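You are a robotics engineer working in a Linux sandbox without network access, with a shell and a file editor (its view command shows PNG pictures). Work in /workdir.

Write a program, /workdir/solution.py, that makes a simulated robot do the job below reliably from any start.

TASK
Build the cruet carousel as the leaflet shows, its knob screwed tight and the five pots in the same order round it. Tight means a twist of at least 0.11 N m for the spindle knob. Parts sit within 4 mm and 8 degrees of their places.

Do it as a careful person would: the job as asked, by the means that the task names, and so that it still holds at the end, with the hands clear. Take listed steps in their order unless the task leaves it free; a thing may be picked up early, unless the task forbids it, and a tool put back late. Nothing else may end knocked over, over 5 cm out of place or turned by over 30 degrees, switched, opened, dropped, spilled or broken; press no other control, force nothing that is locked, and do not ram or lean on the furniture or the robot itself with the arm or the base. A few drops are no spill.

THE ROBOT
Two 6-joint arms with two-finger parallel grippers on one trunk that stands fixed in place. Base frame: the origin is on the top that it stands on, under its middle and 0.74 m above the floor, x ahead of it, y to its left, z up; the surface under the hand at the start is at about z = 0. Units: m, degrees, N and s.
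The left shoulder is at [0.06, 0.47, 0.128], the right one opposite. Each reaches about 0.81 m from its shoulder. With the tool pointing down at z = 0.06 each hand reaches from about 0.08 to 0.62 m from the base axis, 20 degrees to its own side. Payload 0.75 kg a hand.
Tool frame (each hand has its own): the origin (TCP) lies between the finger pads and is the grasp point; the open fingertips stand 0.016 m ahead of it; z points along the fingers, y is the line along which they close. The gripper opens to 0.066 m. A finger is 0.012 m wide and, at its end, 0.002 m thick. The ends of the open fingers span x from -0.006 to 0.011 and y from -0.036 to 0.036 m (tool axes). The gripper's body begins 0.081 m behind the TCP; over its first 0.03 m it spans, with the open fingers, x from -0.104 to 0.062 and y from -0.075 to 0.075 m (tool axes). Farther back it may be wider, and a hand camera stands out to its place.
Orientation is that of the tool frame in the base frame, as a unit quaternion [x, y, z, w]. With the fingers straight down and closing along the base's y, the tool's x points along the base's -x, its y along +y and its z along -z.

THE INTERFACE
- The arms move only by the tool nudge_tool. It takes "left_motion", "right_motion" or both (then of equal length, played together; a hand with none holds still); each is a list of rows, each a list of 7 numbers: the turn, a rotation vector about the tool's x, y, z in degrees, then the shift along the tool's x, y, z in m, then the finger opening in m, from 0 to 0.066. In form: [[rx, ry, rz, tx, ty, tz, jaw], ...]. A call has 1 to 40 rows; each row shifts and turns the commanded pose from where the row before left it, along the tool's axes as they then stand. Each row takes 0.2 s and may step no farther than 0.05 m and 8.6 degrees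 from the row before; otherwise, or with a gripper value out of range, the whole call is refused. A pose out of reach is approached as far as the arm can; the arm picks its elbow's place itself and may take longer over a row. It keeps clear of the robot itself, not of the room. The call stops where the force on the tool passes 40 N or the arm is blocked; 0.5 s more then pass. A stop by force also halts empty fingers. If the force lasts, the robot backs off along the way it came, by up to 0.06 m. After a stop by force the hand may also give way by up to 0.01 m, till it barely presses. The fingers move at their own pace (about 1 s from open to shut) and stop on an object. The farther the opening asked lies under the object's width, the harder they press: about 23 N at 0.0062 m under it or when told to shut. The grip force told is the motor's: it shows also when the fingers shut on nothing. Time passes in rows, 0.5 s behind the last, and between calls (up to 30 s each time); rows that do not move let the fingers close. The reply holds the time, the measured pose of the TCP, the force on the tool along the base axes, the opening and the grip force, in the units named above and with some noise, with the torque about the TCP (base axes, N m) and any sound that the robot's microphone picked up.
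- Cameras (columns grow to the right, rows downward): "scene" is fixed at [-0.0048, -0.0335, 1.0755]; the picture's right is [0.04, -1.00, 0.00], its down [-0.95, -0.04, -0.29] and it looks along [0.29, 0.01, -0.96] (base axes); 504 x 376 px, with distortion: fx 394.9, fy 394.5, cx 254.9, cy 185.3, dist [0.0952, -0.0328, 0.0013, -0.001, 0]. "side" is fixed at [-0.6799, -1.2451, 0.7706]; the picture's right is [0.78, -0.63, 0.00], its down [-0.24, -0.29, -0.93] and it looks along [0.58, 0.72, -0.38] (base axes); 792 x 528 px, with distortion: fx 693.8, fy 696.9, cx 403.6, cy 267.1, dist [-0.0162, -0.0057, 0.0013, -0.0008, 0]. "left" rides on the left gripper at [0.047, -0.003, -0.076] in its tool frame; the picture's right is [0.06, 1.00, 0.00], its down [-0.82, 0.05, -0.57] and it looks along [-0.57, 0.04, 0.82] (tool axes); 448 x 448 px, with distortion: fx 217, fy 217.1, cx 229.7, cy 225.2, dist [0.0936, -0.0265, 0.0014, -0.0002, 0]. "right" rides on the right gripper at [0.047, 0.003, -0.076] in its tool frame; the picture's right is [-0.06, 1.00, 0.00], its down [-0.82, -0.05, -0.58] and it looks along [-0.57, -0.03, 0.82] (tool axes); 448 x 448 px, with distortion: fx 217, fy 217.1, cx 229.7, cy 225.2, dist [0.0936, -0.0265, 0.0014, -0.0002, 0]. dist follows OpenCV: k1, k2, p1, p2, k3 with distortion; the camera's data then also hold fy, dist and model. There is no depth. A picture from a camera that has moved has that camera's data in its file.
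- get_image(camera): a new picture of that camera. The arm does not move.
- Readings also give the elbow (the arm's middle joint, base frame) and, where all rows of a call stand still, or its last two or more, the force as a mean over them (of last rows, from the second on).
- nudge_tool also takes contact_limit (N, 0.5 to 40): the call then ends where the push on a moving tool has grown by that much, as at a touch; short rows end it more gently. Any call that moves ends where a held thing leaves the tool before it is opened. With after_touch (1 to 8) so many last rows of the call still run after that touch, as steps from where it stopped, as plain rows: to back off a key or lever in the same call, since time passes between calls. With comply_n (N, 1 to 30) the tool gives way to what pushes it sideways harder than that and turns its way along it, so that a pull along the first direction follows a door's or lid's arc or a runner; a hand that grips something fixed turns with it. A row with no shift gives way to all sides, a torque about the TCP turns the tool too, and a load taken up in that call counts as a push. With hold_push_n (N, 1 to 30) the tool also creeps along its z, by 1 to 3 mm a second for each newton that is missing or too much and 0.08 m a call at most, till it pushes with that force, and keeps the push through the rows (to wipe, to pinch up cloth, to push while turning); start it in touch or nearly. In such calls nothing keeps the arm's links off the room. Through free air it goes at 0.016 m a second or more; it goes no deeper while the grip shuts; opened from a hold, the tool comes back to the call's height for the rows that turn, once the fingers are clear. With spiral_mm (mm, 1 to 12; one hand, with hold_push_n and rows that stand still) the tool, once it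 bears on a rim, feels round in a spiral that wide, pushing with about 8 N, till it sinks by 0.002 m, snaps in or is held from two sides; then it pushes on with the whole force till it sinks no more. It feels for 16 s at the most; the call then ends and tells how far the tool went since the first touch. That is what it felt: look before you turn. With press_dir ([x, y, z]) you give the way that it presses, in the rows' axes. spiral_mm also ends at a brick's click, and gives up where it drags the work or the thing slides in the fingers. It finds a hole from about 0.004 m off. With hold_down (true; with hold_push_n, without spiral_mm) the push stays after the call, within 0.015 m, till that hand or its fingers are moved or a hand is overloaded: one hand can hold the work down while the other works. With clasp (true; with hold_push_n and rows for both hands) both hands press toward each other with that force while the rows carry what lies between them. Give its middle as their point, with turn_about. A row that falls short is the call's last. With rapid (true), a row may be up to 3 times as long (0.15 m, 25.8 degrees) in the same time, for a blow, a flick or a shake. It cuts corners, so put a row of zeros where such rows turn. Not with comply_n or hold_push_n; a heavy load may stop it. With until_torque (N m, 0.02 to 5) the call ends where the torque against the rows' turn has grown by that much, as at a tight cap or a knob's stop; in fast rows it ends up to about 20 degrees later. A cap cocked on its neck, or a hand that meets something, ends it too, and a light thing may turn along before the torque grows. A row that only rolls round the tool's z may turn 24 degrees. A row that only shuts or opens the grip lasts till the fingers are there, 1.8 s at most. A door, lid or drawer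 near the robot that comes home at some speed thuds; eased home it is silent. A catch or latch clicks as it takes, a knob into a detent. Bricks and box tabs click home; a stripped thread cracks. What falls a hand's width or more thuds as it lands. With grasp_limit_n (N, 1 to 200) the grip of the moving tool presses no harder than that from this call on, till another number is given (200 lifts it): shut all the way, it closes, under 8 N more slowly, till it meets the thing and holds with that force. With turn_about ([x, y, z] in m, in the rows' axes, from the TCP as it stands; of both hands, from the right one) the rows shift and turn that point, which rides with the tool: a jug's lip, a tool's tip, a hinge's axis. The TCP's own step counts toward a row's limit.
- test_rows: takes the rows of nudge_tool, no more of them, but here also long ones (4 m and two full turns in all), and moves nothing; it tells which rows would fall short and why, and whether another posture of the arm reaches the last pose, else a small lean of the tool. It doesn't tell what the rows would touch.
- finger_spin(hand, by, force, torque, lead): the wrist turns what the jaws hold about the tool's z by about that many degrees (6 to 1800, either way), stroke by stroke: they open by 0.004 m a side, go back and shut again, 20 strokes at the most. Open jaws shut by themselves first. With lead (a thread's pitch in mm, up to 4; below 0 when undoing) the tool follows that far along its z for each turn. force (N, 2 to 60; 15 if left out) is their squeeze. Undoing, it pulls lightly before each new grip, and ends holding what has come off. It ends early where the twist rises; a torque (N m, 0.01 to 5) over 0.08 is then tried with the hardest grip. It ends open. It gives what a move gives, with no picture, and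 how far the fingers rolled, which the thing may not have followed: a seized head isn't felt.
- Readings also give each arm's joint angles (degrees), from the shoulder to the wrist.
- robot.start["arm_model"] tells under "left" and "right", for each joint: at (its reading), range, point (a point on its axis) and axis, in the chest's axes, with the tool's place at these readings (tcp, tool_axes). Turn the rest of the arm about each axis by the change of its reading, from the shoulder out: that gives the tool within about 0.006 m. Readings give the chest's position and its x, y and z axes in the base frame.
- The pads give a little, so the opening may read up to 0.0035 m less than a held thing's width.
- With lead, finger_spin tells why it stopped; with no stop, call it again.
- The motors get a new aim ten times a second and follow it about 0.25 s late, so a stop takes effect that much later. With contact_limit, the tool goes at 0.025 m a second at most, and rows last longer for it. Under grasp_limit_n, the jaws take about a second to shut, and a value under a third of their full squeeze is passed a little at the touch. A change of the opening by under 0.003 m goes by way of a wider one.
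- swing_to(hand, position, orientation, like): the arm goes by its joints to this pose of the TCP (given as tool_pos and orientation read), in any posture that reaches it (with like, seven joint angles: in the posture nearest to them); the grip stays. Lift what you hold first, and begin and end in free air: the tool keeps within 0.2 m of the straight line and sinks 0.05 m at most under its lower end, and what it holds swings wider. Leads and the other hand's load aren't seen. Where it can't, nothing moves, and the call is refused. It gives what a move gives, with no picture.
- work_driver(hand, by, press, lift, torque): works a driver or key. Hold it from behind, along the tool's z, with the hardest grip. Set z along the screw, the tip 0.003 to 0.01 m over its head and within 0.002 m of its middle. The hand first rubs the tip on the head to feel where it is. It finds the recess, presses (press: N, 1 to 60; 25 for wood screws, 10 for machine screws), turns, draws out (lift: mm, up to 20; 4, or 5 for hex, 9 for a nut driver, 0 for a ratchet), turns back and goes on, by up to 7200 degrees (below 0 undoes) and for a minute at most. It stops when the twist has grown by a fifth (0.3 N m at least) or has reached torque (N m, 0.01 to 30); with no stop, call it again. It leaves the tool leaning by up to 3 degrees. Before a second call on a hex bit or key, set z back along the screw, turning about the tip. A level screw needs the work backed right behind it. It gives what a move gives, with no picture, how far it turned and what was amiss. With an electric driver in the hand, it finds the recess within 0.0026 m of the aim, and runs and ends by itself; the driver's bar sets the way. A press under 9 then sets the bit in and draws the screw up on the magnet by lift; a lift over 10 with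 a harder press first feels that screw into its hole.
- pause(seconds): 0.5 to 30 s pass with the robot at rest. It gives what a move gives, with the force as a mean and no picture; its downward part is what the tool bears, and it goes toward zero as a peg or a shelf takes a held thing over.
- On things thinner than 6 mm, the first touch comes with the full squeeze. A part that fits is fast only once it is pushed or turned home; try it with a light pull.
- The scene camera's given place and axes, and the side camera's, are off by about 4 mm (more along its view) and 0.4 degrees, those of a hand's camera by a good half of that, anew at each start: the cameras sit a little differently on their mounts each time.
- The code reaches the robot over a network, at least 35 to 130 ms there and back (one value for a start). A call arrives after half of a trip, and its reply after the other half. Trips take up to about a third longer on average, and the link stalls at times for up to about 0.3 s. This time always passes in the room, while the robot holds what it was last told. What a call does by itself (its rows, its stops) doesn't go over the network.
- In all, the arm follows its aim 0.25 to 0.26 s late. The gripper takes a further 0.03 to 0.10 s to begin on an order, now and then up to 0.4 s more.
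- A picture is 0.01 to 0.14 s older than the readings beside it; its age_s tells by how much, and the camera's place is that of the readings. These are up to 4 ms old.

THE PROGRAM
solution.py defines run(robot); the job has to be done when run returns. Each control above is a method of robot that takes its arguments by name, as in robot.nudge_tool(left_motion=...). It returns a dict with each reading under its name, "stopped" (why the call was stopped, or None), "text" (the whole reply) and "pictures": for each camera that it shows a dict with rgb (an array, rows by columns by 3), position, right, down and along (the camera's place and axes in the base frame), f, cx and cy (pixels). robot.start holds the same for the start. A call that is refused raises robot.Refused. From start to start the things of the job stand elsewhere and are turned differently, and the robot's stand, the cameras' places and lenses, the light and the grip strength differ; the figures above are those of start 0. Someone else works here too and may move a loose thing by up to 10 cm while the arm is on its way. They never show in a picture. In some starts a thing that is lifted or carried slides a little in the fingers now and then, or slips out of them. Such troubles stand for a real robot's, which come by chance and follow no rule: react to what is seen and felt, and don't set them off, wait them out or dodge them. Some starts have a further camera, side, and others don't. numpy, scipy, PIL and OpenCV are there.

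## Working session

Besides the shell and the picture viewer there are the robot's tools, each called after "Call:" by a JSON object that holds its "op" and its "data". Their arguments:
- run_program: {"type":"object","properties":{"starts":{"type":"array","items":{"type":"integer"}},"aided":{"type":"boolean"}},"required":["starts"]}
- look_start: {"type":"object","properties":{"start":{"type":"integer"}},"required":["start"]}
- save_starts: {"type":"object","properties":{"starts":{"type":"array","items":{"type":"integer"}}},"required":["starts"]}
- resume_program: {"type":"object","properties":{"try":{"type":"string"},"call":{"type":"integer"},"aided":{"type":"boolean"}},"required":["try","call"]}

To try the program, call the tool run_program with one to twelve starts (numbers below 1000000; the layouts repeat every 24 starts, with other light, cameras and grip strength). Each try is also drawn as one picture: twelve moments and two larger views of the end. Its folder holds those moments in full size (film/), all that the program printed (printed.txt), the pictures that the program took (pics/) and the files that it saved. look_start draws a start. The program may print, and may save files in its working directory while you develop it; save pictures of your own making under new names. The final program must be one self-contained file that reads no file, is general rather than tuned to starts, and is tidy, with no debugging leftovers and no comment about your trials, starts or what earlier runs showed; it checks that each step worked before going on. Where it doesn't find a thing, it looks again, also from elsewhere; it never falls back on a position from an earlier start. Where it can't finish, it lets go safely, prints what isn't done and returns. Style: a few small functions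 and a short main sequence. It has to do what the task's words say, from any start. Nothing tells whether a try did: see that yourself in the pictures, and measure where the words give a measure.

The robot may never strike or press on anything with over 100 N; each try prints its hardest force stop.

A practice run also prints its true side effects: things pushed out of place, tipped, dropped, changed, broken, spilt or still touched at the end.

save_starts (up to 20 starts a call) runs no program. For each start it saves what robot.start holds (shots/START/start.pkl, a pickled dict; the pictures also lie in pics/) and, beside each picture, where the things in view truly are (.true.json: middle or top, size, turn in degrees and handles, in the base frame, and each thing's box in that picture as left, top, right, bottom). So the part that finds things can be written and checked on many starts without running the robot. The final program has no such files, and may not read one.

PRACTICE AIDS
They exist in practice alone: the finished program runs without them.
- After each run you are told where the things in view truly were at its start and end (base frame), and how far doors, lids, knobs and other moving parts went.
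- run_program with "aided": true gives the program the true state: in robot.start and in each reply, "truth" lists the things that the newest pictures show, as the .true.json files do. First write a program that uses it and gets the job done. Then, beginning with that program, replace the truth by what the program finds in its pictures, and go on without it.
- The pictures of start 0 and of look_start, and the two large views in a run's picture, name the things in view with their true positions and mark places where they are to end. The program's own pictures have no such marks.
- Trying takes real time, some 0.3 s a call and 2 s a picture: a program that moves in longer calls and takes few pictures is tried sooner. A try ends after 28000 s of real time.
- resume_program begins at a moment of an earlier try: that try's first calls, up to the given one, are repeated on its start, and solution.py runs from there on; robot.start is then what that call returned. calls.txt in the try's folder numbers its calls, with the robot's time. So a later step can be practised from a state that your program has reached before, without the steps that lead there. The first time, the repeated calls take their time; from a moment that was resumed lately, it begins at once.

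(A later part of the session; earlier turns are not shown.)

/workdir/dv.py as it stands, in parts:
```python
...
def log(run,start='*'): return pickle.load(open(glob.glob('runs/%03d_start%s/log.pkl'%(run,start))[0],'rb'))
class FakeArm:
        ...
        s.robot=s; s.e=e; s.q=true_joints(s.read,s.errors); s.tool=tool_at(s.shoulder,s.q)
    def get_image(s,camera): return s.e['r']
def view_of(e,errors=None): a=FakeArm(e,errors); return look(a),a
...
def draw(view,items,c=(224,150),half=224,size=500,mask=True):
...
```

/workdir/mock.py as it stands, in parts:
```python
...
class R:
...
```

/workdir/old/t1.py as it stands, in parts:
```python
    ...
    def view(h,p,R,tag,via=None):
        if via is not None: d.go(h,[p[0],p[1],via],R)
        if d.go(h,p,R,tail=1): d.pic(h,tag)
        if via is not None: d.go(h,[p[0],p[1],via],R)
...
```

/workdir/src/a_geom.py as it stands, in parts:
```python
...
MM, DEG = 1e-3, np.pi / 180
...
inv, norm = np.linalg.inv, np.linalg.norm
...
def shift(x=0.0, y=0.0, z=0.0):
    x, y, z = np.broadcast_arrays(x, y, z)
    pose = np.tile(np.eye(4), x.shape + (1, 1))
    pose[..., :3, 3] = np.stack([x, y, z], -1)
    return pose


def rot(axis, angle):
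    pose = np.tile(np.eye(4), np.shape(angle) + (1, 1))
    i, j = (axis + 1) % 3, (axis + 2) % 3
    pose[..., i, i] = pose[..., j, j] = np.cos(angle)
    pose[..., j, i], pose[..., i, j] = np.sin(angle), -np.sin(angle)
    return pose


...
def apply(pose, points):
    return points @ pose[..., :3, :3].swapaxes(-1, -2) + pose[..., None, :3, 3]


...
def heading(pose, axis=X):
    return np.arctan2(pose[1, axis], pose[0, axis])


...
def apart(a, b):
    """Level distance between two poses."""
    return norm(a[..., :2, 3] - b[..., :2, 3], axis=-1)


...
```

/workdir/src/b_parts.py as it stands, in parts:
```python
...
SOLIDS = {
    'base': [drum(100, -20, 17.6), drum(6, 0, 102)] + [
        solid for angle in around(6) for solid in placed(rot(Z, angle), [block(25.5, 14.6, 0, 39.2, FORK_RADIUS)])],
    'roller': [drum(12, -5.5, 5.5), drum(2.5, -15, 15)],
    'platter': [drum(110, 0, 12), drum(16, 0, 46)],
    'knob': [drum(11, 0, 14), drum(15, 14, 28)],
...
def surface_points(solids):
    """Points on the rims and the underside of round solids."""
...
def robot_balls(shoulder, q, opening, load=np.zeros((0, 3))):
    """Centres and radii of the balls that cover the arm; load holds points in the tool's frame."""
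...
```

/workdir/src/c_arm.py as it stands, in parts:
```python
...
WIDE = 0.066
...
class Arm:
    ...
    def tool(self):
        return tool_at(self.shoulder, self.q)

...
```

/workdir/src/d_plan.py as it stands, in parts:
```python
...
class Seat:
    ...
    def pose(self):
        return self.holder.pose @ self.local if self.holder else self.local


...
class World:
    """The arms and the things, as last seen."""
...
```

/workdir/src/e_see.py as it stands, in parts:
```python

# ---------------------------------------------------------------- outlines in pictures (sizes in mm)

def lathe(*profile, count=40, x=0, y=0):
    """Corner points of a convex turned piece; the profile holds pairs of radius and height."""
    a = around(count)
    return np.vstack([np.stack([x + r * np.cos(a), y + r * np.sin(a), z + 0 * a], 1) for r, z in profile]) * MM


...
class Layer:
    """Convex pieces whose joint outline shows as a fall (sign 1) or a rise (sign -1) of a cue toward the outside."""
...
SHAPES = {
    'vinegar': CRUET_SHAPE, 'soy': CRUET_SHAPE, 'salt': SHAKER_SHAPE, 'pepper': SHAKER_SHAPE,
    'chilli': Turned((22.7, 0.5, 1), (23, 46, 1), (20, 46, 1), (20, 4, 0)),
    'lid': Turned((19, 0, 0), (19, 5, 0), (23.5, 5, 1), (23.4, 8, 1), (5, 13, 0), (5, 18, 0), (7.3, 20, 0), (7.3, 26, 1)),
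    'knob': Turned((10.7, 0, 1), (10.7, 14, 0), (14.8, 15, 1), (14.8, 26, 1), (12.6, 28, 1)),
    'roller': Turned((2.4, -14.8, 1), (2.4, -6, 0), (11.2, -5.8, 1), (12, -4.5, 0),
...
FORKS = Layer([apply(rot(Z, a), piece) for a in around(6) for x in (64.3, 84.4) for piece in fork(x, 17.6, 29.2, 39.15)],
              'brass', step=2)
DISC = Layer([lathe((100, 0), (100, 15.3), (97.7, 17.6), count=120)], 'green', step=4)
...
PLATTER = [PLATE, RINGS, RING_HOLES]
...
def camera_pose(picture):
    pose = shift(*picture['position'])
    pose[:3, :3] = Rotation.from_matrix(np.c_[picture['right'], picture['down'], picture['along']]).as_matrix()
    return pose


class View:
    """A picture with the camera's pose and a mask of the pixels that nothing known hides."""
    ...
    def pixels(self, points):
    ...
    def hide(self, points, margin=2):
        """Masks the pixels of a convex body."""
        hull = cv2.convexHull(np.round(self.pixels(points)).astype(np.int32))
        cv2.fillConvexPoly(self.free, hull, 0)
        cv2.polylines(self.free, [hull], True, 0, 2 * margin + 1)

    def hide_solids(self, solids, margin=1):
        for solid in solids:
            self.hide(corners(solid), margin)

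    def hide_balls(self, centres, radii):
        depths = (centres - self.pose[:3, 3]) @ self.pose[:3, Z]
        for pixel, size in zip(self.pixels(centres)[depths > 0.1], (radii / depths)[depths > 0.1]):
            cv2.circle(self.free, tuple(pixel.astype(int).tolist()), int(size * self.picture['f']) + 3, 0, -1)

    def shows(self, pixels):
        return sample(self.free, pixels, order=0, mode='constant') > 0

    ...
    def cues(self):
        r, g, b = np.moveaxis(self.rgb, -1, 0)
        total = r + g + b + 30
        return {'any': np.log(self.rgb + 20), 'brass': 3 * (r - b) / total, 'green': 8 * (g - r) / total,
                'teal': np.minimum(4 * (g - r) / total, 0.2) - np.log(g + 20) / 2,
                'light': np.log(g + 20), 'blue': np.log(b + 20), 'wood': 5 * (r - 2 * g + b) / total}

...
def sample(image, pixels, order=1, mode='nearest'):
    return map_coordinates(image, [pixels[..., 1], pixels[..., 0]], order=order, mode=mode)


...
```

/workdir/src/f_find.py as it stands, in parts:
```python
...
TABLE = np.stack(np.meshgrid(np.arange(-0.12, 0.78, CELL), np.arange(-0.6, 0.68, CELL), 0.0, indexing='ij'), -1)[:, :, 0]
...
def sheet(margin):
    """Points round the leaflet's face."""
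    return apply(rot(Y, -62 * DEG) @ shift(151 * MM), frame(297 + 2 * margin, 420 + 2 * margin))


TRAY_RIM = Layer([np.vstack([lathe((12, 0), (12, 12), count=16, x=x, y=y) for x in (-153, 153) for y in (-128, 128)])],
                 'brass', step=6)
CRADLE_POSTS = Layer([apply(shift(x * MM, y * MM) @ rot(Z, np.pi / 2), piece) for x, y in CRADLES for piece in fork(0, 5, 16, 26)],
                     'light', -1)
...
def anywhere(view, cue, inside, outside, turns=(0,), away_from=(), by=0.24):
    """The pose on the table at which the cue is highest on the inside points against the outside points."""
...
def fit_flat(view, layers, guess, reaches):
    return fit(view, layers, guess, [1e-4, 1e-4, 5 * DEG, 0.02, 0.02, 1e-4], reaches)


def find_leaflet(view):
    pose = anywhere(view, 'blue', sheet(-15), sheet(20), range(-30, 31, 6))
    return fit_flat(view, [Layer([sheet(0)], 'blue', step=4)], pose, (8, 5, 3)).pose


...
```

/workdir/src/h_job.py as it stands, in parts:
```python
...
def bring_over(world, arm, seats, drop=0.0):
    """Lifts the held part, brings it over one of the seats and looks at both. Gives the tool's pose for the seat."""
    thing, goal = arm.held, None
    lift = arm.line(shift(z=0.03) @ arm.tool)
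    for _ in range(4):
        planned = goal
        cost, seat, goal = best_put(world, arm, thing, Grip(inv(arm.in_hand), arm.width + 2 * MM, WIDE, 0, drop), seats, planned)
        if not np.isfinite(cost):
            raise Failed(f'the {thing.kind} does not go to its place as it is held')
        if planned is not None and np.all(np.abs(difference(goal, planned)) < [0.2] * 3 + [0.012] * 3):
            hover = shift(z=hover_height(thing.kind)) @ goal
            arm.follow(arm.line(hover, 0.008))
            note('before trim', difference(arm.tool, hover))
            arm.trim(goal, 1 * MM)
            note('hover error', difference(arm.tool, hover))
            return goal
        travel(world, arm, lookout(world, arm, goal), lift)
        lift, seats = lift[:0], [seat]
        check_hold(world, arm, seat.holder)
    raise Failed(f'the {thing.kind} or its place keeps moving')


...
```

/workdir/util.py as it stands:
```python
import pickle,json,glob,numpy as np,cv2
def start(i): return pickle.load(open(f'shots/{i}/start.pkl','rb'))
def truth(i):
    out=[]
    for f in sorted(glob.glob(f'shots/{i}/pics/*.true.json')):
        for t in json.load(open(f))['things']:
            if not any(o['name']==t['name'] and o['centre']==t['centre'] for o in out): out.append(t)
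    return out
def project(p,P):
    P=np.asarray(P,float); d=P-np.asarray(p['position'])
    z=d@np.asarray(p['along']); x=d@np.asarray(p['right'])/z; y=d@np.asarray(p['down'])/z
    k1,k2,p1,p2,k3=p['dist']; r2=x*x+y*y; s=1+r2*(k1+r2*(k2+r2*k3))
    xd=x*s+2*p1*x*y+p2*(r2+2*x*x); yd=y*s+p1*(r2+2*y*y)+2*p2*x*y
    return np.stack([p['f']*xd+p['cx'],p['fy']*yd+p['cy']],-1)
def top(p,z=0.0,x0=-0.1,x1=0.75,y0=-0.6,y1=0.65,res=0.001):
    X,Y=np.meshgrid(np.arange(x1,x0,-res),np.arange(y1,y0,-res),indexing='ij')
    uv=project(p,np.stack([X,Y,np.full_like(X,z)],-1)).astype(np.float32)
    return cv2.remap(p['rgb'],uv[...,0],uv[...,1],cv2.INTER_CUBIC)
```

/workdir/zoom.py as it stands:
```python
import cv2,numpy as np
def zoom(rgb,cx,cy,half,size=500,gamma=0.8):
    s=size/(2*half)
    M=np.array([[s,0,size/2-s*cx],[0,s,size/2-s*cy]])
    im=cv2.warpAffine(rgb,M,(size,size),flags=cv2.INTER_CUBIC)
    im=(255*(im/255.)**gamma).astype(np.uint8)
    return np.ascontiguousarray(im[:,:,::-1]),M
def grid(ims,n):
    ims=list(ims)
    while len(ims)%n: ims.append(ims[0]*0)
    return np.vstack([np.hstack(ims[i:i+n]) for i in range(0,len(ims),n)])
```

Call:
{"op": "run_program", "data": {"starts": [24,119,26], "aided": true}}

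```text
start 24: the program ran to its end; ended at 757 s after 343 calls; force stops 0; side effects: none; picture: runs/020_start24/film.png
truly, at the start (base frame, m): cruet stand base middle [0.29, -0.037, 0.051], turned -93.0 degrees; roller middle [0.093, 0.25, 0.012], turned -102.0 degrees; roller middle [0.448, 0.191, 0.017], turned 45.0 degrees; roller middle [0.44, 0.326, 0.017], turned -90.0 degrees; roller middle [0.391, 0.155, 0.017], turned -55.0 degrees; roller middle [0.544, 0.195, 0.012], turned 6.0 degrees; roller middle [0.45, 0.011, 0.012], turned 167.0 degrees; cruet platter middle [0.361, -0.325, 0.028], turned -90.0 degrees; soy cruet middle [0.556, 0.274, 0.043], turned 97.0 degrees; vinegar cruet middle [0.36, 0.269, 0.048], turned 161.0 degrees; salt shaker middle [0.06, 0.155, 0.032], turned -53.0 degrees; pepper shaker middle [0.386, 0.448, 0.032], turned -172.0 degrees; chilli pot middle [0.062, 0.33, 0.023], turned -141.0 degrees; chilli pot lid middle [0.086, -0.194, 0.014], turned 171.0 degrees; spindle knob middle [0.084, -0.061, 0.014], turned -60.0 degrees; platter tray middle [0.321, -0.325, 0.006], turned -90.0 degrees
truly, at the end (base frame, m): cruet stand base middle [0.289, -0.039, 0.051], turned -92.0 degrees; roller middle [0.226, 0.001, 0.032], turned 148.0 degrees; roller middle [0.354, -0.004, 0.032], turned 28.0 degrees; roller middle [0.292, 0.035, 0.032], turned 88.0 degrees; roller middle [0.351, -0.078, 0.032], turned -32.0 degrees; roller middle [0.223, -0.073, 0.032], turned 28.0 degrees; roller middle [0.286, -0.113, 0.032], turned 88.0 degrees; cruet platter middle [0.289, -0.039, 0.067], turned -62.0 degrees; soy cruet middle [0.257, -0.105, 0.093], turned 27.0 degrees; vinegar cruet middle [0.343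, -0.091, 0.093], turned -14.0 degrees; salt shaker middle [0.216, -0.029, 0.082], turned -153.0 degrees; pepper shaker middle [0.277, 0.033, 0.082], turned -105.0 degrees; chilli pot middle [0.061, 0.33, 0.023], turned -141.0 degrees; chilli pot lid middle [0.086, -0.194, 0.014], turned 171.0 degrees; spindle knob middle [0.289, -0.039, 0.108], turned 21.0 degrees
FAILED no free way for the left arm
Traceback (most recent call last):
  File "solution.py", line 1876, in assemble
    advance(world, to_do[0])
    ~~~~~~~^^^^^^^^^^^^^^^^^
  File "solution.py", line 1852, in advance
    lower(world, choice.arm, bring_over(world, choice.arm, [choice.seat], choice.grip.drop))
                             ~~~~~~~~~~^^^^^^^^^^^^^^^^^^^^^^^^^^^^^^^^^^^^^^^^^^^^^^^^^^^^
  File "solution.py", line 1727, in bring_over
    travel(world, arm, lookout(world, arm, goal), lift)
    ~~~~~~^^^^^^^^^^^^^^^^^^^^^^^^^^^^^^^^^^^^^^^^^^^^^
  File "solution.py", line 664, in travel
    legs = route(world, arm, lead_in[-1] if len(lead_in) else arm.q, goal, but=but)
  File "solution.py", line 648, in route
    raise Failed(f'no free way for the {arm.side} arm')
<run_path>.Failed: no free way for the left arm

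During handling of the above exception, another exception occurred:

Traceback (most recent call last):
  File "solution.py", line 1957, in run
    try: assemble(world)
         ~~~~~~~~^^^^^^^
  File "solution.py", line 1883, in assemble
    free_hand(world, arm)
    ~~~~~~~~~^^^^^^^^^^^^
  File "solution.py", line 1801, in free_hand
    set_down(world, arm, bring_over(world, arm, seats, 2 * MM))
                         ~~~~~~~~~~^^^^^^^^^^^^^^^^^^^^^^^^^^^
  File "solution.py", line 1727, in bring_over
    travel(world, arm, lookout(world, arm, goal), lift)
    ~~~~~~^^^^^^^^^^^^^^^^^^^^^^^^^^^^^^^^^^^^^^^^^^^^^
  File "solution.py", line 664, in travel
    legs = route(world, arm, lead_in[-1] if len(lead_in) else arm.q, goal, but=but)
  File "solution.py", line 648, in route
    raise Failed(f'no free way for the {arm.side} arm')
<run_path>.Failed: no free way for the left arm

start 119: the program ran to its end; ended at 721 s after 242 calls; force stops 0; side effects: none; picture: runs/020_start119/film.png
truly, at the start (base frame, m): cruet stand base middle [0.283, -0.005, 0.051], turned -176.0 degrees; roller middle [0.496, 0.414, 0.017], turned 156.0 degrees; roller middle [0.166, 0.275, 0.012], turned -22.0 degrees; roller middle [0.475, -0.015, 0.012], turned -124.0 degrees; roller middle [0.412, 0.419, 0.017], turned -176.0 degrees; roller middle [0.383, 0.49, 0.012], turned 127.0 degrees; roller middle [0.277, 0.197, 0.017], turned -18.0 degrees; cruet platter middle [0.411, -0.275, 0.028], turned -90.0 degrees; soy cruet middle [0.618, 0.259, 0.043], turned 89.0 degrees; vinegar cruet middle [0.297, 0.341, 0.048], turned 136.0 degrees; salt shaker middle [0.361, 0.189, 0.037], turned 101.0 degrees; pepper shaker middle [0.691, 0.36, 0.032],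 turned -99.0 degrees; chilli pot middle [0.396, 0.297, 0.028], turned 11.0 degrees; chilli pot lid middle [0.257, -0.238, 0.019], turned 22.0 degrees; spindle knob middle [0.158, -0.164, 0.014], turned 155.0 degrees; roller tray middle [0.371, 0.295, 0.013], turned -90.0 degrees
truly, at the end (base frame, m): cruet stand base middle [0.283, -0.005, 0.051], turned -176.0 degrees; roller middle [0.252, -0.072, 0.032], turned -116.0 degrees; roller middle [0.356, -0.015, 0.03], turned -7.0 degrees; roller middle [0.326, -0.067, 0.032], turned -56.0 degrees; roller middle [0.21, -0.011, 0.032], turned 4.0 degrees; roller middle [0.315, 0.061, 0.032], turned -115.0 degrees; roller middle [0.357, 0.019, 0.03], turned -5.0 degrees; cruet platter middle [0.411, -0.275, 0.028], turned -90.0 degrees; soy cruet middle [0.618, 0.259, 0.043], turned 89.0 degrees; vinegar cruet middle [0.296, 0.342, 0.048], turned 136.0 degrees; salt shaker middle [0.36, 0.19, 0.037], turned 100.0 degrees; pepper shaker middle [0.691, 0.36, 0.032], turned -99.0 degrees; chilli pot middle [0.395, 0.298, 0.028], turned 11.0 degrees; chilli pot lid middle [0.257, -0.238, 0.019], turned 22.0 degrees; spindle knob middle [0.158, -0.164, 0.014], turned 155.0 degrees
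FAILED no grip on the roller is free
Traceback (most recent call last):
  File "solution.py", line 1957, in run
    try: assemble(world)
         ~~~~~~~~^^^^^^^
  File "solution.py", line 1876, in assemble
    advance(world, to_do[0])
    ~~~~~~~^^^^^^^^^^^^^^^^^
  File "solution.py", line 1841, in advance
    rough = next_move(world, thing, seats_for(world, kind))
  File "solution.py", line 809, in next_move
    raise Failed(f'no grip on the {thing.kind} is free')
<run_path>.Failed: no grip on the roller is free

start 26: the program ran to its end; ended at 277 s after 123 calls; force stops 0; side effects: none; picture: runs/020_start26/film.png
truly, at the start (base frame, m): cruet stand base middle [0.3, -0.052, 0.051], turned -90.0 degrees; roller middle [0.095, 0.266, 0.012], turned 101.0 degrees; roller middle [0.369, 0.202, 0.017], turned 94.0 degrees; roller middle [0.186, 0.273, 0.017], turned 130.0 degrees; roller middle [0.269, 0.373, 0.017], turned 84.0 degrees; roller middle [0.279, 0.131, 0.017], turned 114.0 degrees; roller middle [0.456, 0.026, 0.012], turned 158.0 degrees; cruet platter middle [0.361, -0.325, 0.028], turned -90.0 degrees; soy cruet middle [0.368, 0.302, 0.048], turned 25.0 degrees; vinegar cruet middle [0.253, 0.433, 0.043], turned 84.0 degrees; salt shaker middle [0.429, 0.187, 0.037], turned 37.0 degrees; pepper shaker middle [0.619, 0.268, 0.032], turned 166.0 degrees; chilli pot middle [0.124, -0.007, 0.023], turned 51.0 degrees; chilli pot lid middle [0.114, -0.189, 0.014], turned 2.0 degrees; spindle knob middle [0.11, -0.118, 0.014], turned -67.0 degrees; roller tray middle [0.321, 0.245, 0.013], turned -90.0 degrees
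truly, at the end (base frame, m): cruet stand base middle [0.3, -0.051, 0.051], turned -90.0 degrees; roller middle [0.276, -0.164, 0.012], turned 119.0 degrees; roller middle [0.236, -0.015, 0.032], turned -30.0 degrees; roller middle [0.191, 0.272, 0.017], turned 130.0 degrees; roller middle [0.274, 0.372, 0.017], turned 84.0 degrees; roller middle [0.364, -0.014, 0.032], turned -150.0 degrees; roller middle [0.235, -0.089, 0.032], turned -150.0 degrees; cruet platter middle [0.361, -0.325, 0.028], turned -90.0 degrees; soy cruet middle [0.373, 0.302, 0.048], turned 26.0 degrees; vinegar cruet middle [0.253, 0.433, 0.043], turned 84.0 degrees; salt shaker middle [0.434, 0.187, 0.037], turned 38.0 degrees; pepper shaker middle [0.619, 0.268, 0.032], turned 166.0 degrees; chilli pot middle [0.124, -0.007, 0.023], turned 51.0 degrees; chilli pot lid middle [0.114, -0.189, 0.014], turned 2.0 degrees; spindle knob middle [0.11, -0.118, 0.014], turned -67.0 degrees; platter tray middle [0.321, -0.325, 0.006], turned -90.0 degrees
FAILED the roller does not go to its place as it is held
Traceback (most recent call last):
  File "solution.py", line 1876, in assemble
    advance(world, to_do[0])
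    ~~~~~~~^^^^^^^^^^^^^^^^^
  File "solution.py", line 1852, in advance
    lower(world, choice.arm, bring_over(world, choice.arm, [choice.seat], choice.grip.drop))
                             ~~~~~~~~~~^^^^^^^^^^^^^^^^^^^^^^^^^^^^^^^^^^^^^^^^^^^^^^^^^^^^
  File "solution.py", line 1719, in bring_over
    raise Failed(f'the {thing.kind} does not go to its place as it is held')
<run_path>.Failed: the roller does not go to its place as it is held

During handling of the above exception, another exception occurred:

Traceback (most recent call last):
  File "solution.py", line 1957, in run
    try: assemble(world)
         ~~~~~~~~^^^^^^^
  File "solution.py", line 1883, in assemble
    free_hand(world, arm)
    ~~~~~~~~~^^^^^^^^^^^^
  File "solution.py", line 1801, in free_hand
    set_down(world, arm, bring_over(world, arm, seats, 2 * MM))
                         ~~~~~~~~~~^^^^^^^^^^^^^^^^^^^^^^^^^^^
  File "solution.py", line 1719, in bring_over
    raise Failed(f'the {thing.kind} does not go to its place as it is held')
<run_path>.Failed: the roller does not go to its place as it is held
```

```bash
cd /workdir && cat > nv.sh <<'E'
# nv.sh run start [from] : compact notes
grep -v -e checkpoint -e ' sight ' -e ' cal ' -e 'before trim' runs/$(printf %03d $1)_start$2/notes.txt | awk -v a=${3:-0} -v b=${4:-9999} '{n=substr($1,2)+0} n>=a&&n<=b' | sed -e 's/  */ /g; s/\[ /[/g; s/ \]/]/g; s/missing .*//' | cut -c1-170
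E
sh nv.sh 20 24 0 70; echo; sh nv.sh 20 24 160
```

```text
#8 survey [0.74 0.57] [('leaflet', array([516.24, -45.02]), -4), ('base', array([295.6 , -37.97]), -33), ('platter', array([367.48, -326.11]), 0), ('roller tray', array([
#30 sweep right [0.32 -0.4 0.01] 595 [] 
#32 sweep right [0.12 -0.19 0.] 531 ['lid'] 
#34 sweep right [0.34 -0.03 0.02] 476 ['roller', 'roller'] 
#36 sweep right [0.55 -0.41 0.] 426 [] 
#39 sweep left [0.4 0.24 0.] 365 ['vinegar', 'soy', 'roller', 'roller', 'roller'] 
#41 sweep left [0.1 0.21 0.] 303 ['roller', 'knob', 'roller'] 
#43 sweep left [0.23 0.39 0.] 256 ['soy', 'vinegar', 'roller', 'roller', 'roller', 'roller'] 
#45 sweep left [0.54 0.39 0.] 224 ['roller', 'roller'] 
#47 sweep left [0.66 0.34 0.] 201 ['soy'] 
#49 sweep left [0.48 0.08 0.] 186 ['roller', 'roller'] 
#51 sweep left [0.45 0.42 0.] 174 ['soy', 'vinegar', 'pepper', 'roller'] 
#53 sweep left [0.01 0.27 0.] 156 ['chilli', 'roller', 'roller'] 
#55 sweep left [-0. 0.33 0.] 150 ['chilli', 'roller'] 
#57 sweep left [0.25 0.16 0.] 138 ['salt', 'roller', 'roller'] 
#59 choice roller left 5.804 0 0.0848 True
#61 pick change [0.03 0.02 1.55][-0.48 0.29 -0.2]
#63 pick error [0.1 0.01 0.03][-0.9 -0.08 -0.94]
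#64 width 0.0227
#66 held roller 0.6017 [-0.01 1.03 -0.31][0.91 -0.06 0.92]
#66 refit base 0.4903 310 [-0.94 -0.62 6.37][-1.92 2.38 -0.41]
#66 TROUBLE the base is not where it was
#70 held roller 0.512 [0.01 0.79 0.38][-0.86 0.65 0.16]

#160 held roller 0.4697 [-0.02 1.46 0.12][1.41 0.6 -1.98]
#160 refit base 0.8102 411 [0.04 0.07 -0.28][-1.89 -2.1 0.65]
#161 hover error [0.08 -0.04 0.04][-0.64 0.71 -0.13]
#162 put error [-0.05 0.05 -0.02][0.49 0.21 1.26]
#166 refit base 0.7851 363 [0.11 -0.26 0.12][0.52 0.54 1.75]
#166 seated roller 0.5483 [0.02 0.03 0.25][-0.34 -1.05 -0.28] 0.2515
#168 choice roller left 3.261 0 0.09516 True
#170 pick change [0.07 -0.01 -0.87][-0.31 0.73 -0.32]
#172 pick error [0.22 -0.03 -0.27][0.86 -0.95 -0.29]
#173 width 0.023
#175 held roller 0.5996 [-0. 1.18 -1.75][0.6 0.26 0.74]
#175 refit base 0.7517 290 [-0.14 -1.43 0.14][-1.82 0.75 0.63]
#176 hover error [-0.04 0. 0.12][0.58 -0.59 0.38]
#177 put error [-0.16 -0.28 -0.06][0.99 -0.7 0.47]
#181 refit base 0.6016 364 [0.22 -0.42 -0.21][1.14 0.6 -0.3]
#181 seated roller 0.4765 [2.57 -0.13 0.61][0.12 -0.57 -0.1] 2.643
#184 refit base 0.6341 511 [0.01 -0.06 0.26][1.23 -0.11 0.36]
#184 seated roller 0.5034 [2.09 -0.05 2.73][0.54 -0.46 -0.05] 3.438
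#184 seated roller 0.4625 [-0.42 0.94 -3.49][-0.59 -0.66 -0.01] 3.634
#184 seated roller 0.4481 [0.83 1.48 4.2][-0.23 -0.4 -0.07] 4.532
#184 seated roller 0.3527 [0.26 -0.53 -0.95][-1.11 -0.6 -0.] 1.118
#184 seated roller 0.3968 [0.34 -0.01 3.53][-0.28 -1.21 -0.] 3.543
#184 seated roller 0.5274 [-1.22 -1.59 -4.97][-0.3 -0.38 -0.08] 5.359
#186 refit platter 0.9486 622 [-0.18 0.18 -0.16][-0.72 -1.02 -1.48]
#186 choice platter right 0.1836 0 0 True
#188 refit platter 0.9045 754 [-0.25 0.39 0.08][-0.37 0.61 -0.92]
#188 pick change [0. 0. 0.08][-0.37 0.61 0.]
#190 pick error [0.04 0.12 -0.11][0.43 -1. 0.52]
#191 width 0.0315
#193 held platter 0.1334 592 [0.93 0.57 2.14][1.09 -1.63 -0.64]
#194 hover error [-0.07 0.14 -0.][0.02 0.81 -2.13]
#195 touch [-0.27 -0.09 0.13][-0.54 -0.45 43.02]
#196 STOPPED nudge_tool stopped in row 2 (right hand): it sank and bears again, or is held from two sides; the commanded pose is now the measured one
#196 end [0.81 -0.46 -0.63][-0.56 0.68 -0.24]
#201 refit platter 0.9385 602 [-0.44 0.17 -8.48][0.14 -0.8 -0.4]
#203 choice knob right 1.154 0 0.05515 True
#205 refit platter 0.5036 411 [-0.09 0.27 -0.39][-0.83 0.51 3.36]
#205 pick change [-0.04 0. -2.65][-0.22 -0.01 0.37]
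#207 pick error [0.11 0.1 -0.09][0.3 0.05 -0.46]
#208 width 0.0271
#210 held knob 0.5888 [-0.14 1.59 0.01][1.11 -0.19 -0.82]
#210 refit platter 0.9544 526 [0.01 0.02 0.38][-0.01 -0.4 -0.06]
#211 hover error [-0.17 0.25 0.31][0.19 0.04 -2.38]
#212 touch [0.35 -0.26 0.03][0.31 0.43 5.32]
#216 stroke 144.6 0.01 0.0248 [-0.15 -1.72 -7.22]
#220 stroke 144.4 0.1 0.0243 [-0.94 -1.99 -8.58]
#224 stroke 144.6 0.01 0.0242 [-1.16 -1.1 -9.49]
#228 STOPPED nudge_tool stopped in row 18 (right hand): the torque grew by the amount asked; the commanded pose is now the measured one
#228 stroke 22.74 -0.09 0.0246 [-1.16 0.01 -9.79]
#235 twist 0.025 [0.11 0.15 0. 0.2 0.17 0.21 0.17]
#240 refit platter 0.9254 563 [-0.33 0.31 -2.61][-1.1 -1.51 -0.6]
#240 seated knob 0.7556 [-1.13 0.64 3.28][-0.05 0.04 0.2] 1.297
#243 choice vinegar left 2.657 0 19.96 True
#245 pick change [0.03 0.02 7.29][-0.37 -0.05 -0.16]
#247 pick error [0.15 0.41 0.2][-0.88 2.17 -2.39]
#248 width 0.0445
#250 held vinegar 0.5841 [0.03 -0.4 -0.][-2.28 -0.37 5.93]
#250 refit platter 0.9072 345 [0.1 -0.04 -0.09][-0.09 2.43 -1.19]
#253 hover error [0.08 0.39 0.44][0.5 0.62 -2.58]
#254 put error [0.2 0.02 -0.05][-0.1 0.03 -0.35]
#258 refit platter 0.9055 328 [0.23 0.1 -0.01][0.13 -0.78 -0.52]
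#258 seated vinegar 0.7079 [1.07 0.2 -2.36][-2.41 2.71 -0.68] 1.094
#258 TROUBLE the vinegar does not sit in its place
#261 refit platter 0.7108 612 [-0.8 -0.14 0.28][-0.59 -1.07 -0.21]
#261 choice vinegar right -0.4319 0 0.2289 True
#263 refit platter 0.6617 541 [-0.87 -0.56 -0.05][-0.16 -0.14 -0.39]
#263 pick change [0.01 -0.1 5.59][-0.11 -0.28 0.14]
#265 pick error [-0.18 -0.09 0.39][0.61 -0.24 0.35]
#266 width 0.0442
#268 held vinegar 0.5896 [-0.09 0.12 -0.][-2.25 -0.1 1.83]
#268 refit platter 0.8959 365 [-0.59 -0.88 -0.05][-0.33 -0.11 -1.02]
#269 hover error [0.09 0.23 -0.03][0.59 -0.69 -0.73]
#270 put error [0.11 -0.05 0.16][-0.46 1.48 -1.14]
#274 refit platter 0.9831 295 [-0.52 -0.65 -0.19][0.74 -0.28 -1.2]
#274 seated vinegar 0.7851 [0.86 0.4 0.09][-2.05 2.29 -0.31] 0.9474
#277 choice soy left 1.763 0 20.12 True
#279 pick change [0.01 0.01 4.12][-0.61 0.11 -0.28]
#281 pick error [0.19 0.16 0.16][-1.63 -0.61 -3.13]
#282 width 0.0442
#284 held soy 0.5022 [-0.17 -1.27 0.06][-3.9 -0.56 4.39]
#284 refit platter 0.6849 219 [-0.19 0.3 -0.2][1.53 1.42 -0.62]
#288 hover error [-1.3 -0.22 0.19][0.59 0.07 7.57]
#289 put error [-0.65 -0.25 -0.12][-0.72 1.64 5.72]
#293 refit platter 0.2241 299 [0.46 -0.11 -31.01][-0.55 -1.49 -0.07]
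#293 TROUBLE the platter is not where it was
#297 refit platter 0.8375 363 [-0.48 0.53 0.37][-0.65 -1.02 0.3]
#300 choice pepper left -0.3187 0 0.05171 True
#302 pick change [-0.18 0.06 -0.18][-0.07 -0.24 0.62]
#304 pick error [-0.01 0.03 -0.24][-0.16 0.53 0.18]
#305 width 0.044
#307 held pepper 0.6587 [0.41 0.39 -0.][-0.29 0.05 1.64]
#307 refit platter 0.9567 416 [0.34 0.12 -0.56][-2.19 -1.37 0.28]
#309 hover error [-0.02 0.01 0.07][-0.42 -0.88 -3.48]
#310 put error [-0.51 -0.23 -0.04][1.42 -1.03 0.43]
#314 refit platter 0.9869 306 [0.29 0.22 -0.1][1.13 -0.06 -0.03]
#314 seated pepper 0.7565 [-1.61 2.51 -1.8][-1.47 -2.32 0.08] 2.978
#316 choice salt left -0.402 0 0.3258 True
#318 pick change [0.15 -0.13 3.41][-0.33 -0.49 -0.02]
#320 pick error [-0.23 -0.13 0.03][0.39 -2.19 1.19]
#321 width 0.0443
#323 held salt 0.6675 [0.59 -0.05 -0.][-0.45 -0.26 -0.28]
#323 refit platter 0.9965 283 [-0.06 0.83 0.16][0.67 -0.71 0.02]
#325 hover error [-0.03 -0.12 0.22][0.7 0.09 -1.43]
#326 put error [-0.14 0.05 -0.03][-0.02 0.09 -0.99]
#330 refit platter 0.9817 109 [-0.12 0.47 0.02][0.61 0.34 0.26]
#330 seated salt 0.7631 [-0.84 -2.01 0.14][2.53 -1.22 0.12] 2.173
#332 choice chilli left 3.954 0 30.08 True
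#334 pick change [0.15 -0.08 1.66][-0.14 -1.14 0.65]
#336 pick error [-0.27 0. 0.04][-0.69 -0.83 0.05]
#337 width 0.0448
#337 TROUBLE no free way for the left arm
```

```bash
cd /workdir && sh nv.sh 20 26 | grep -v -e 'pick error' -e 'hover error' -e width; echo;  sh nv.sh 20 119 | grep -v -e 'pick error' -e 'hover error' -e width -e sweep | head -90
```

```text
#9 survey [0.74 0.58] [('leaflet', array([509.26, -30.96]), -2), ('base', array([303.28, -45.75]), -30), ('platter', array([365.06, -320.]), 0), ('roller tray', array([32
#31 sweep left [0.32 0.38 0.01] 591 ['soy', 'pepper', 'vinegar', 'roller', 'roller'] 
#33 sweep left [0.22 0.03 0.] 534 ['chilli', 'roller', 'roller'] 
#35 sweep left [0.08 0.21 0.] 489 ['chilli', 'knob', 'roller', 'roller'] 
#37 sweep left [0.57 0.37 0.] 441 ['pepper'] 
#39 sweep left [0.37 0.14 0.01] 413 ['salt', 'pepper', 'roller', 'roller', 'roller'] 
#42 sweep right [0.33 -0.26 0.01] 353 [] 
#44 sweep right [0.1 -0.22 0.] 298 ['chilli', 'lid', 'knob'] 
#47 choice roller left 9.248 0 10.07 True
#49 pick change [0.02 0.04 3.78][1.03 0.18 -0.08]
#55 held roller 0.4981 [0.05 1.84 -0.29][0.2 0.57 1.54]
#55 refit base 0.911 438 [0.09 0.11 0.45][1.94 -0.6 0.31]
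#58 put error [-0.01 0. -0.43][-0.53 -1.12 2.4]
#62 refit base 0.7678 366 [-0.34 0.08 -0.03][-1.22 -0.21 0.4]
#62 seated roller 0.415 [-0.91 1.58 -0.08][-0.19 -0.62 -0.15] 1.824
#64 refit base 0.8721 383 [-0.06 -0.02 0.02][-2.29 -0.2 -1.41]
#64 choice roller left 6.794 0 0.1473 True
#66 pick change [-0.01 -0. -0.72][-0.14 -0.4 -0.15]
#71 held roller 0.4677 [0.1 -5.37 -2.14][-1.01 -0.62 0.86]
#71 refit base 0.5548 301 [0.99 0.55 4.72][0.91 1.18 0.45]
#73 put error [-1.4 -0.73 -0.59][0.35 -1.67 16.51]
#77 refit base 0.8435 345 [0.18 0.34 -4.6][-0.38 0.68 0.61]
#77 seated roller 0.5489 [1.36 -2.31 0.27][0.3 0.03 -0.06] 2.696
#79 choice roller left 13.96 0 7.499 True
#81 pick change [-0.01 0. -0.74][0.2 -0.09 -0.19]
#86 held roller 0.4001 [0.01 1.91 0.22][0.77 0.16 0.81]
#86 refit base 0.8596 292 [0.01 0.19 -0.12][0.91 -0.98 -0.07]
#88 put error [-0.13 0.09 -0.1][-0.51 -0.62 0.43]
#92 refit base 0.6713 356 [-0.29 0.35 0.03][0.2 0.22 -0.19]
#92 seated roller 0.5241 [1.99 3.43 -0.27][-0.12 -0.4 -0.32] 3.976
#94 choice roller left 9.162 0 9.998 True
#96 pick change [-0.07 -0.01 -2.44][0.28 -0.48 -0.69]
#99 TROUBLE no free way for the left arm
#102 held roller 0.5579 [0.28 -3.11 -1.66][0.22 0.71 1.18]
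#104 put error [-0.14 -0.14 -0.15][-0.94 -0.29 -0.9]
#109 choice roller right 4.091 0 0.1465 True
#111 pick change [-0. 0.09 0.63][0.68 -0.72 0.21]
#117 held roller 0.4411 [0. 0.37 -0.52][-1.32 0.44 -5.04]
#117 refit base 0.7177 294 [-0.15 -1.55 -0.28][-0.11 0.51 -0.02]
#117 TROUBLE the roller does not go to its place as it is held

#9 survey [0.78 0.62] [('leaflet', array([586.68, 144.43]), -4), ('base', array([281.44, -6.65]), 5), ('platter', array([410.72, -278.39]), 0), ('roller tray', array([370
#99 choice roller left 5.872 0.006 22.5 False
#101 pick change [0.03 -0.02 -2.56][-1.76 0.86 0.14]
#107 held roller 0.5821 [0.6 0.02 -0.78][-1.55 0.87 3.48]
#110 put error [-0.25 -0.11 -0.16][-0.97 -0.47 -0.29]
#115 TROUBLE the roller is not where it was
#117 TROUBLE the roller is not where it was
#120 choice roller left 4.842 0 0.06924 True
#122 pick change [-0.03 -0.07 -2.71][-0.18 0.76 0.1]
#127 held roller 0.5346 [0.18 -5.2 -3.31][-0.97 0.07 0.58]
#127 refit base 0.5273 311 [-0.5 -0.42 5.99][-0.14 0.81 -0.24]
#129 put error [-0.45 -0.14 -0.08][1.3 0.5 8.45]
#133 refit base 0.8703 401 [0.05 0.17 -5.94][0.33 -1.16 -0.43]
#133 seated roller 0.5261 [-0.09 -0.85 -11.23][-0.28 9.32 0.05] 11.26
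#133 TROUBLE the roller does not sit in its place
#136 refit base 0.8656 573 [0.01 -0.13 -0.24][-0.15 1. 0.6]
#136 choice roller left 16.66 0.006 52.57 False
#139 refit base 0.8525 583 [0.07 -0.12 0.03][-0.51 0.2 0.12]
#139 choice roller left 9.85 0.006 22.58 False
#141 TROUBLE the roller is not where it was
#144 choice roller right 7.883 0 13.88 True
#146 pick change [-0.06 -0.1 0.12][0.35 0.55 -0.48]
#151 held roller 0.507 [-0.25 -0.31 0.42][-2.53 -0.09 4.76]
#151 refit base 0.8673 520 [-0. 0.09 -0.06][1.69 0.41 0.98]
#156 put error [-0.01 0.05 0.04][0.48 0.01 -1.55]
#160 refit base 0.7788 339 [-0. 0.01 0.24][-0.44 -0.68 0.89]
#160 seated roller 0.6208 [0. -0. 0.75][0.17 -0.28 0.05] 0.754
#163 choice roller left 3.852 0 0.02045 True
#165 pick change [0.02 0.05 -1.23][-0.25 -0.18 -0.02]
#170 held roller 0.6799 [-0. 0.58 -0.64][0.75 0.3 -0.64]
#170 refit base 0.837 362 [-0.06 -0.1 -0.23][-0.53 -0.25 -0.05]
#172 put error [-1.47 -0.97 -0.17][-0.31 -6.07 13.66]
#176 refit base 0.764 267 [-0.26 0.33 -0.25][-0.37 0.25 -0.19]
#176 seated roller 0.2046 [0.31 -0.58 25.12][4.9 6.65 0.02] 25.12
#176 TROUBLE the roller does not sit in its place
#178 TROUBLE the roller is not where it was
#180 choice roller left 12.59 0.006 0.0583 True
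#182 pick change [-0.06 -0.15 -2.64][0.68 -0.25 0.09]
#187 held roller 0.4397 [2.29 0.01 -1.5][-0.13 -0.41 -8.59]
#187 refit base 0.899 287 [0.06 0.08 0.18][0.69 -0.53 -0.35]
#187 TROUBLE the roller does not go to its place as it is held
#190 held roller 0.5445 [0.54 0.04 -1.35][-1.23 0.1 11.93]
#192 put error [0.53 -0.06 -0.23][-0.07 0.13 -2.61]
#196 refit base 0.7965 403 [-0.29 -0.06 -0.01][0.97 0.07 -1.14]
#196 choice roller left 4.755 0 0.5266 True
#198 pick change [-0. -0. -2.7][0.03 0.15 -0.13]
#203 held roller 0.5465 [0. 0.38 -0.23][-1.1 0.74 0.72]
#203 refit base 0.7817 394 [-0.2 0.09 0.07][-1.13 -0.61 -0.53]
#205 put error [-0.18 0.28 0.15][-0.25 -0.29 -0.33]
#209 refit base 0.7385 325 [-0.28 -0.08 0.14][-0.21 0.49 -0.01]
#209 seated roller 0.373 [-1.49 0.73 -0.34][0.39 -0.28 -0.12] 1.696
#211 choice roller left 10.56 0 7.501 True
#213 pick change [0. -0.02 -1.7][-0.06 -0.16 0.39]
#218 held roller 0.5274 [0. -1.16 0.49][-1.36 0.76 0.3]
#218 refit base 0.7639 305 [1.45 0.08 0.09][-0.16 -0.28 0.5]
#222 put error [0.18 -0.2 -0.05][-0.41 0.42 0.02]
#226 refit base 0.7094 351 [0.13 -0.03 -0.2][0.17 -0.33 0.03]
#226 seated roller 0.6022 [-0.38 4.19 0.59][-0.24 -0.16 -0.22] 4.247
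#228 choice roller left 6.276 0 0.1729 True
#230 pick change [-0.02 -0.01 -6.41][-0.54 -0.5 -0.08]
#235 held roller 0.504 [0.01 0.99 -0.98][1.01 0.79 -1.54]
#235 refit base 0.8846 338 [0.19 -0.13 0.06][-0.54 1.11 0.02]
#237 put error [-0.13 -0.12 -0.26][-0.35 -0.2 0.79]
#241 refit base 0.7418 364 [0.2 -0.08 -0.02][0.42 -0.16 -0.]
#241 seated roller 0.5268 [3.07 -1.44 0.85][0.05 -0.44 -0.12] 3.496
#241 TROUBLE no grip on the roller is free
#241 TROUBLE no grip on the roller is free
#241 TROUBLE no grip on the roller is free
#241 TROUBLE no grip on the roller is free
#241 TROUBLE no grip on the roller is free
#241 TROUBLE no grip on the roller is free
#241 TROUBLE no grip on the roller is free
#241 TROUBLE no grip on the roller is free
#241 TROUBLE no grip on the roller is free
#241 TROUBLE no grip on the roller is free
#241 TROUBLE no grip on the roller is free
#241 TROUBLE no grip on the roller is free
#241 TROUBLE no grip on the roller is free
#241 TROUBLE no grip on the roller is free
```

```bash
cd /workdir && cat > ev.py <<'E'
"""usage: ev.py size zoom run:start:n,n.. ...  : pictures with what the world believed before (cyan) and afterwards (magenta)"""
from dv import *
size,half=int(sys.argv[1]),int(sys.argv[2]); ims=[]
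for spec in sys.argv[3:]:
  run,st,ns=spec.split(':'); L=log(int(run),st); ns=list(map(int,ns.split(',')))
  for i,e in enumerate(L):
    if e['n'] in ns and e['name']=='get_image':
        side=e['kw']['camera']; nxt=L[min(i+1,len(L)-1)]
        if side=='scene': pic=e['r']['pictures']['scene']; v=View(pic,camera_pose(pic))
        else: v,a=view_of(e)
        def items(e,col):
            es=list(e['things']); out=[]
            if side!='scene' and e['arms'][side]['held']:
                k=e['arms'][side]['held']; es.append((k,a.tool@e['arms'][side]['in_hand'],0))
            for k,p,f in es:
                if k=='leaflet': out.append(([Layer([sheet(0)],'any')],p,col))
                elif k!='platter tray' and (p[:3,3]-v.pose[:3,3])@v.pose[:3,Z]>0.03: out.append(([SHAPES[k]] if k in SHAPES else {'base':[DISC,FORKS],'platter':PLATTER,'roller tray':[TRAY_RIM,CRADLE_POSTS]}[k],p,col))
            return out
        v.free[1:-1,1:-1]=1
        im=draw(v,items(e,(255,255,0))+items(nxt,(255,0,255)),(252,188) if side=='scene' else (226,224 if half>=224 else 190),252 if side=='scene' else half,size,False); cv2.putText(im,st+':'+str(e['n']),(2,14),0,0.5,(0,255,255)); ims.append(im)
cv2.imwrite('v/c.png',grid(ims,min(len(ims),1600//size)))
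E
python ev.py 400 150 20:26:71,111,117 20:119:9,127,170,187 20:24:66
```

```text
(no output)
```

View /workdir/v/c.png

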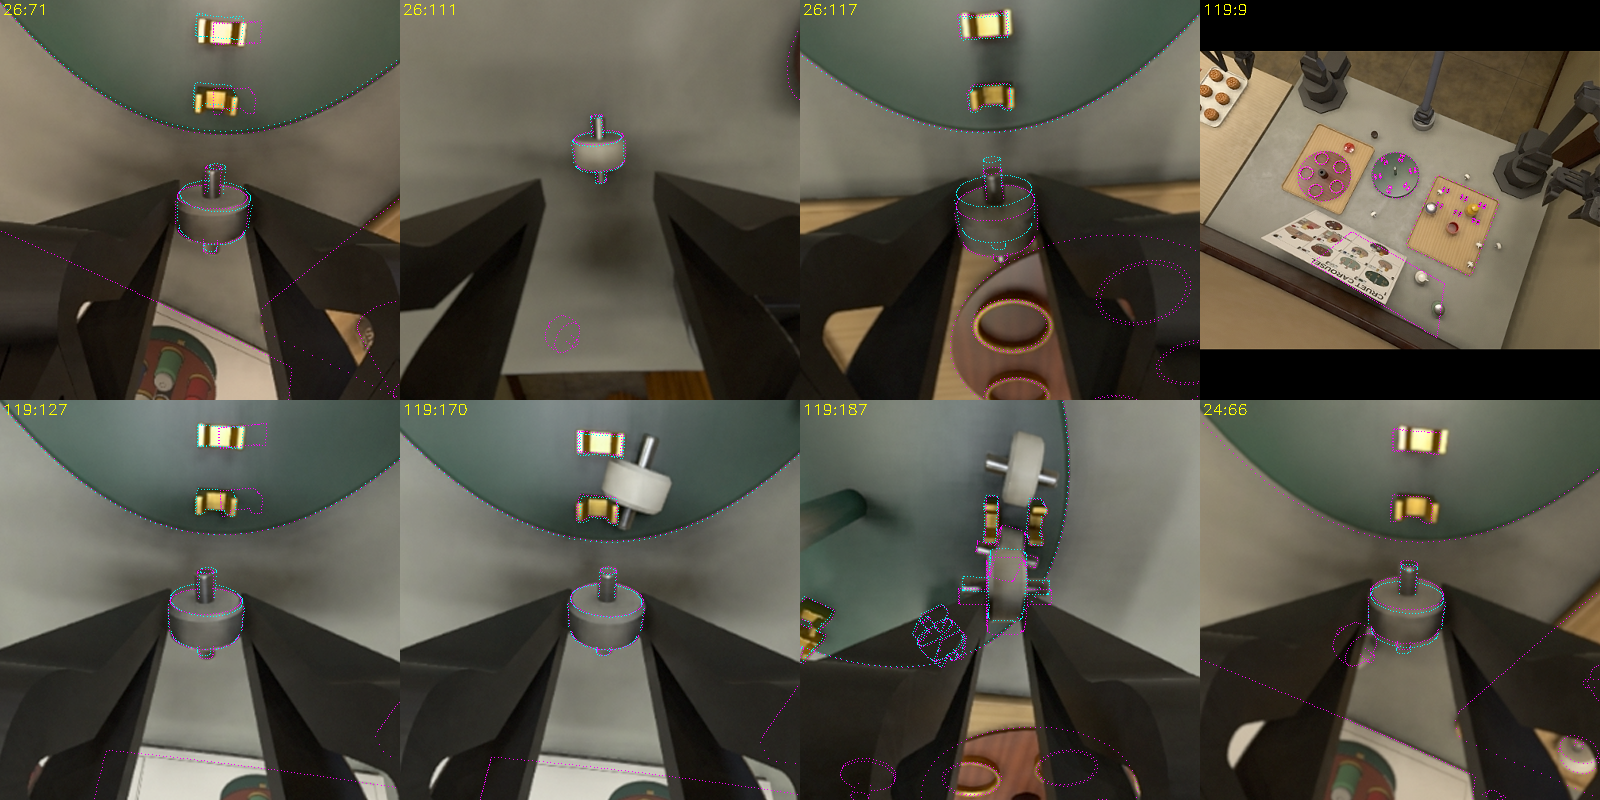

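```bash
cd /workdir && cat > t34.py <<'E'
from dv import *
from util import start,truth
def fl(view,cue,lo,hi):
    ref=np.median(sample(view.cues[cue],view.pixels(TABLE[60:-60:9,60:-60:9])))
    view.cues['paper']=np.clip(view.cues[cue]-ref,lo,hi)
    pose=anywhere(view,'paper',sheet(-12),sheet(18),range(-30,31,6))
    return fit_flat(view,[Layer([sheet(0)],'blue',step=4)],pose,(8,5,3))
V=[]
for i in list(range(24))+list(range(100,120)):
    s=start(i); pic=s['pictures']['scene']; v=View(pic,camera_pose(pic))
    w=World(mock.R(i)); v.hide_solids(w.stand)
    for arm in w.arms:
        c,r=robot_balls(arm.shoulder,arm.q,WIDE); v.hide_balls(c,r+0.012)
    V.append((i,v,find_leaflet(v)))
e=[e for e in log(20,119) if e['n']==9][0]; pic=e['r']['pictures']['scene']; v=View(pic,camera_pose(pic)); V.append((1119,v,find_leaflet(v)))
for cue,lo,hi in(('blue',-0.1,0.3),('blue',0,0.2),('light',-0.05,0.25)):
    out=[]
    for i,v,old in V:
        f=fl(v,cue,lo,hi)
        if apart(f.pose,old)>0.012 or i%1000==119 or f.support<0.4: out.append('%d %s %.2f'%(i,(f.pose[:2,3]/MM).round(),f.support))
    print(cue,lo,hi,out)
E
python t34.py
cat > t35.py <<'E'
from dv import *
import pickle
# collect base views with the pose that later views agreed on
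out=[]
for run,st in((19,25),(20,24),(20,26),(20,119)):
    L=log(run,st); P=[(e['n'],[p for k,p,f in e['things'] if k=='base'][0]) for e in L if e.get('things')  and any(k=='base' for k,p,f in e['things']) and e['n']>30]
    hd=np.median([heading(p) for n,p in P])
    for e in L:
        if e['name']=='get_image' and e['kw']['camera']!='scene' and e['n']>30 and not any(k=='platter' and f for k,p,f in e['things']):
            v,a=view_of(e); b=[p for k,p,f in e['things'] if k=='base'][0]; b=shift(*b[:3,3])@rot(Z,hd)
            if a.held=='platter': continue
            if a.held: v.hide(apply(a.tool@a.in_hand,surface_points(SOLIDS[a.held])),5)
            if v.shows(v.pixels(apply(b,lathe((100,10))))).mean()>0.4 and norm(b[:3,3]-v.pose[:3,3])<0.3:
                out.append((st,e['n'],v.picture,v.pose,v.free,b,a.held))
pickle.dump(out,open('baseviews.pkl','wb')); print(len(out))
E
python t35.py
```

```text
blue -0.1 0.3 ['5 [113. -51.] 0.27', '8 [160. -58.] 0.19', '9 [511. -15.] 0.65', '12 [557.  65.] 0.65', '16 [509.   6.] 0.35', '108 [574.  59.] 0.37', '116 [540. -11.] 0.35', '119 [ 190. -462.] 0.34', '1119 [577. -29.] 0.52']
blue 0 0.2 ['5 [121. -44.] 0.35', '8 [160. -58.] 0.19', '9 [511. -15.] 0.65', '10 [136. -40.] 0.12', '12 [557.  65.] 0.65', '16 [509.   6.] 0.35', '108 [574.  59.] 0.37', '116 [540. -11.] 0.35', '119 [139. 276.] 0.17', '1119 [577. -29.] 0.52']
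light -0.05 0.25 ['9 [511. -15.] 0.65', '12 [557.  65.] 0.65', '16 [509.   6.] 0.35', '108 [574.  59.] 0.37', '116 [540. -11.] 0.35', '119 [577. -29.] 0.50', '1119 [577. -29.] 0.52']
36
```

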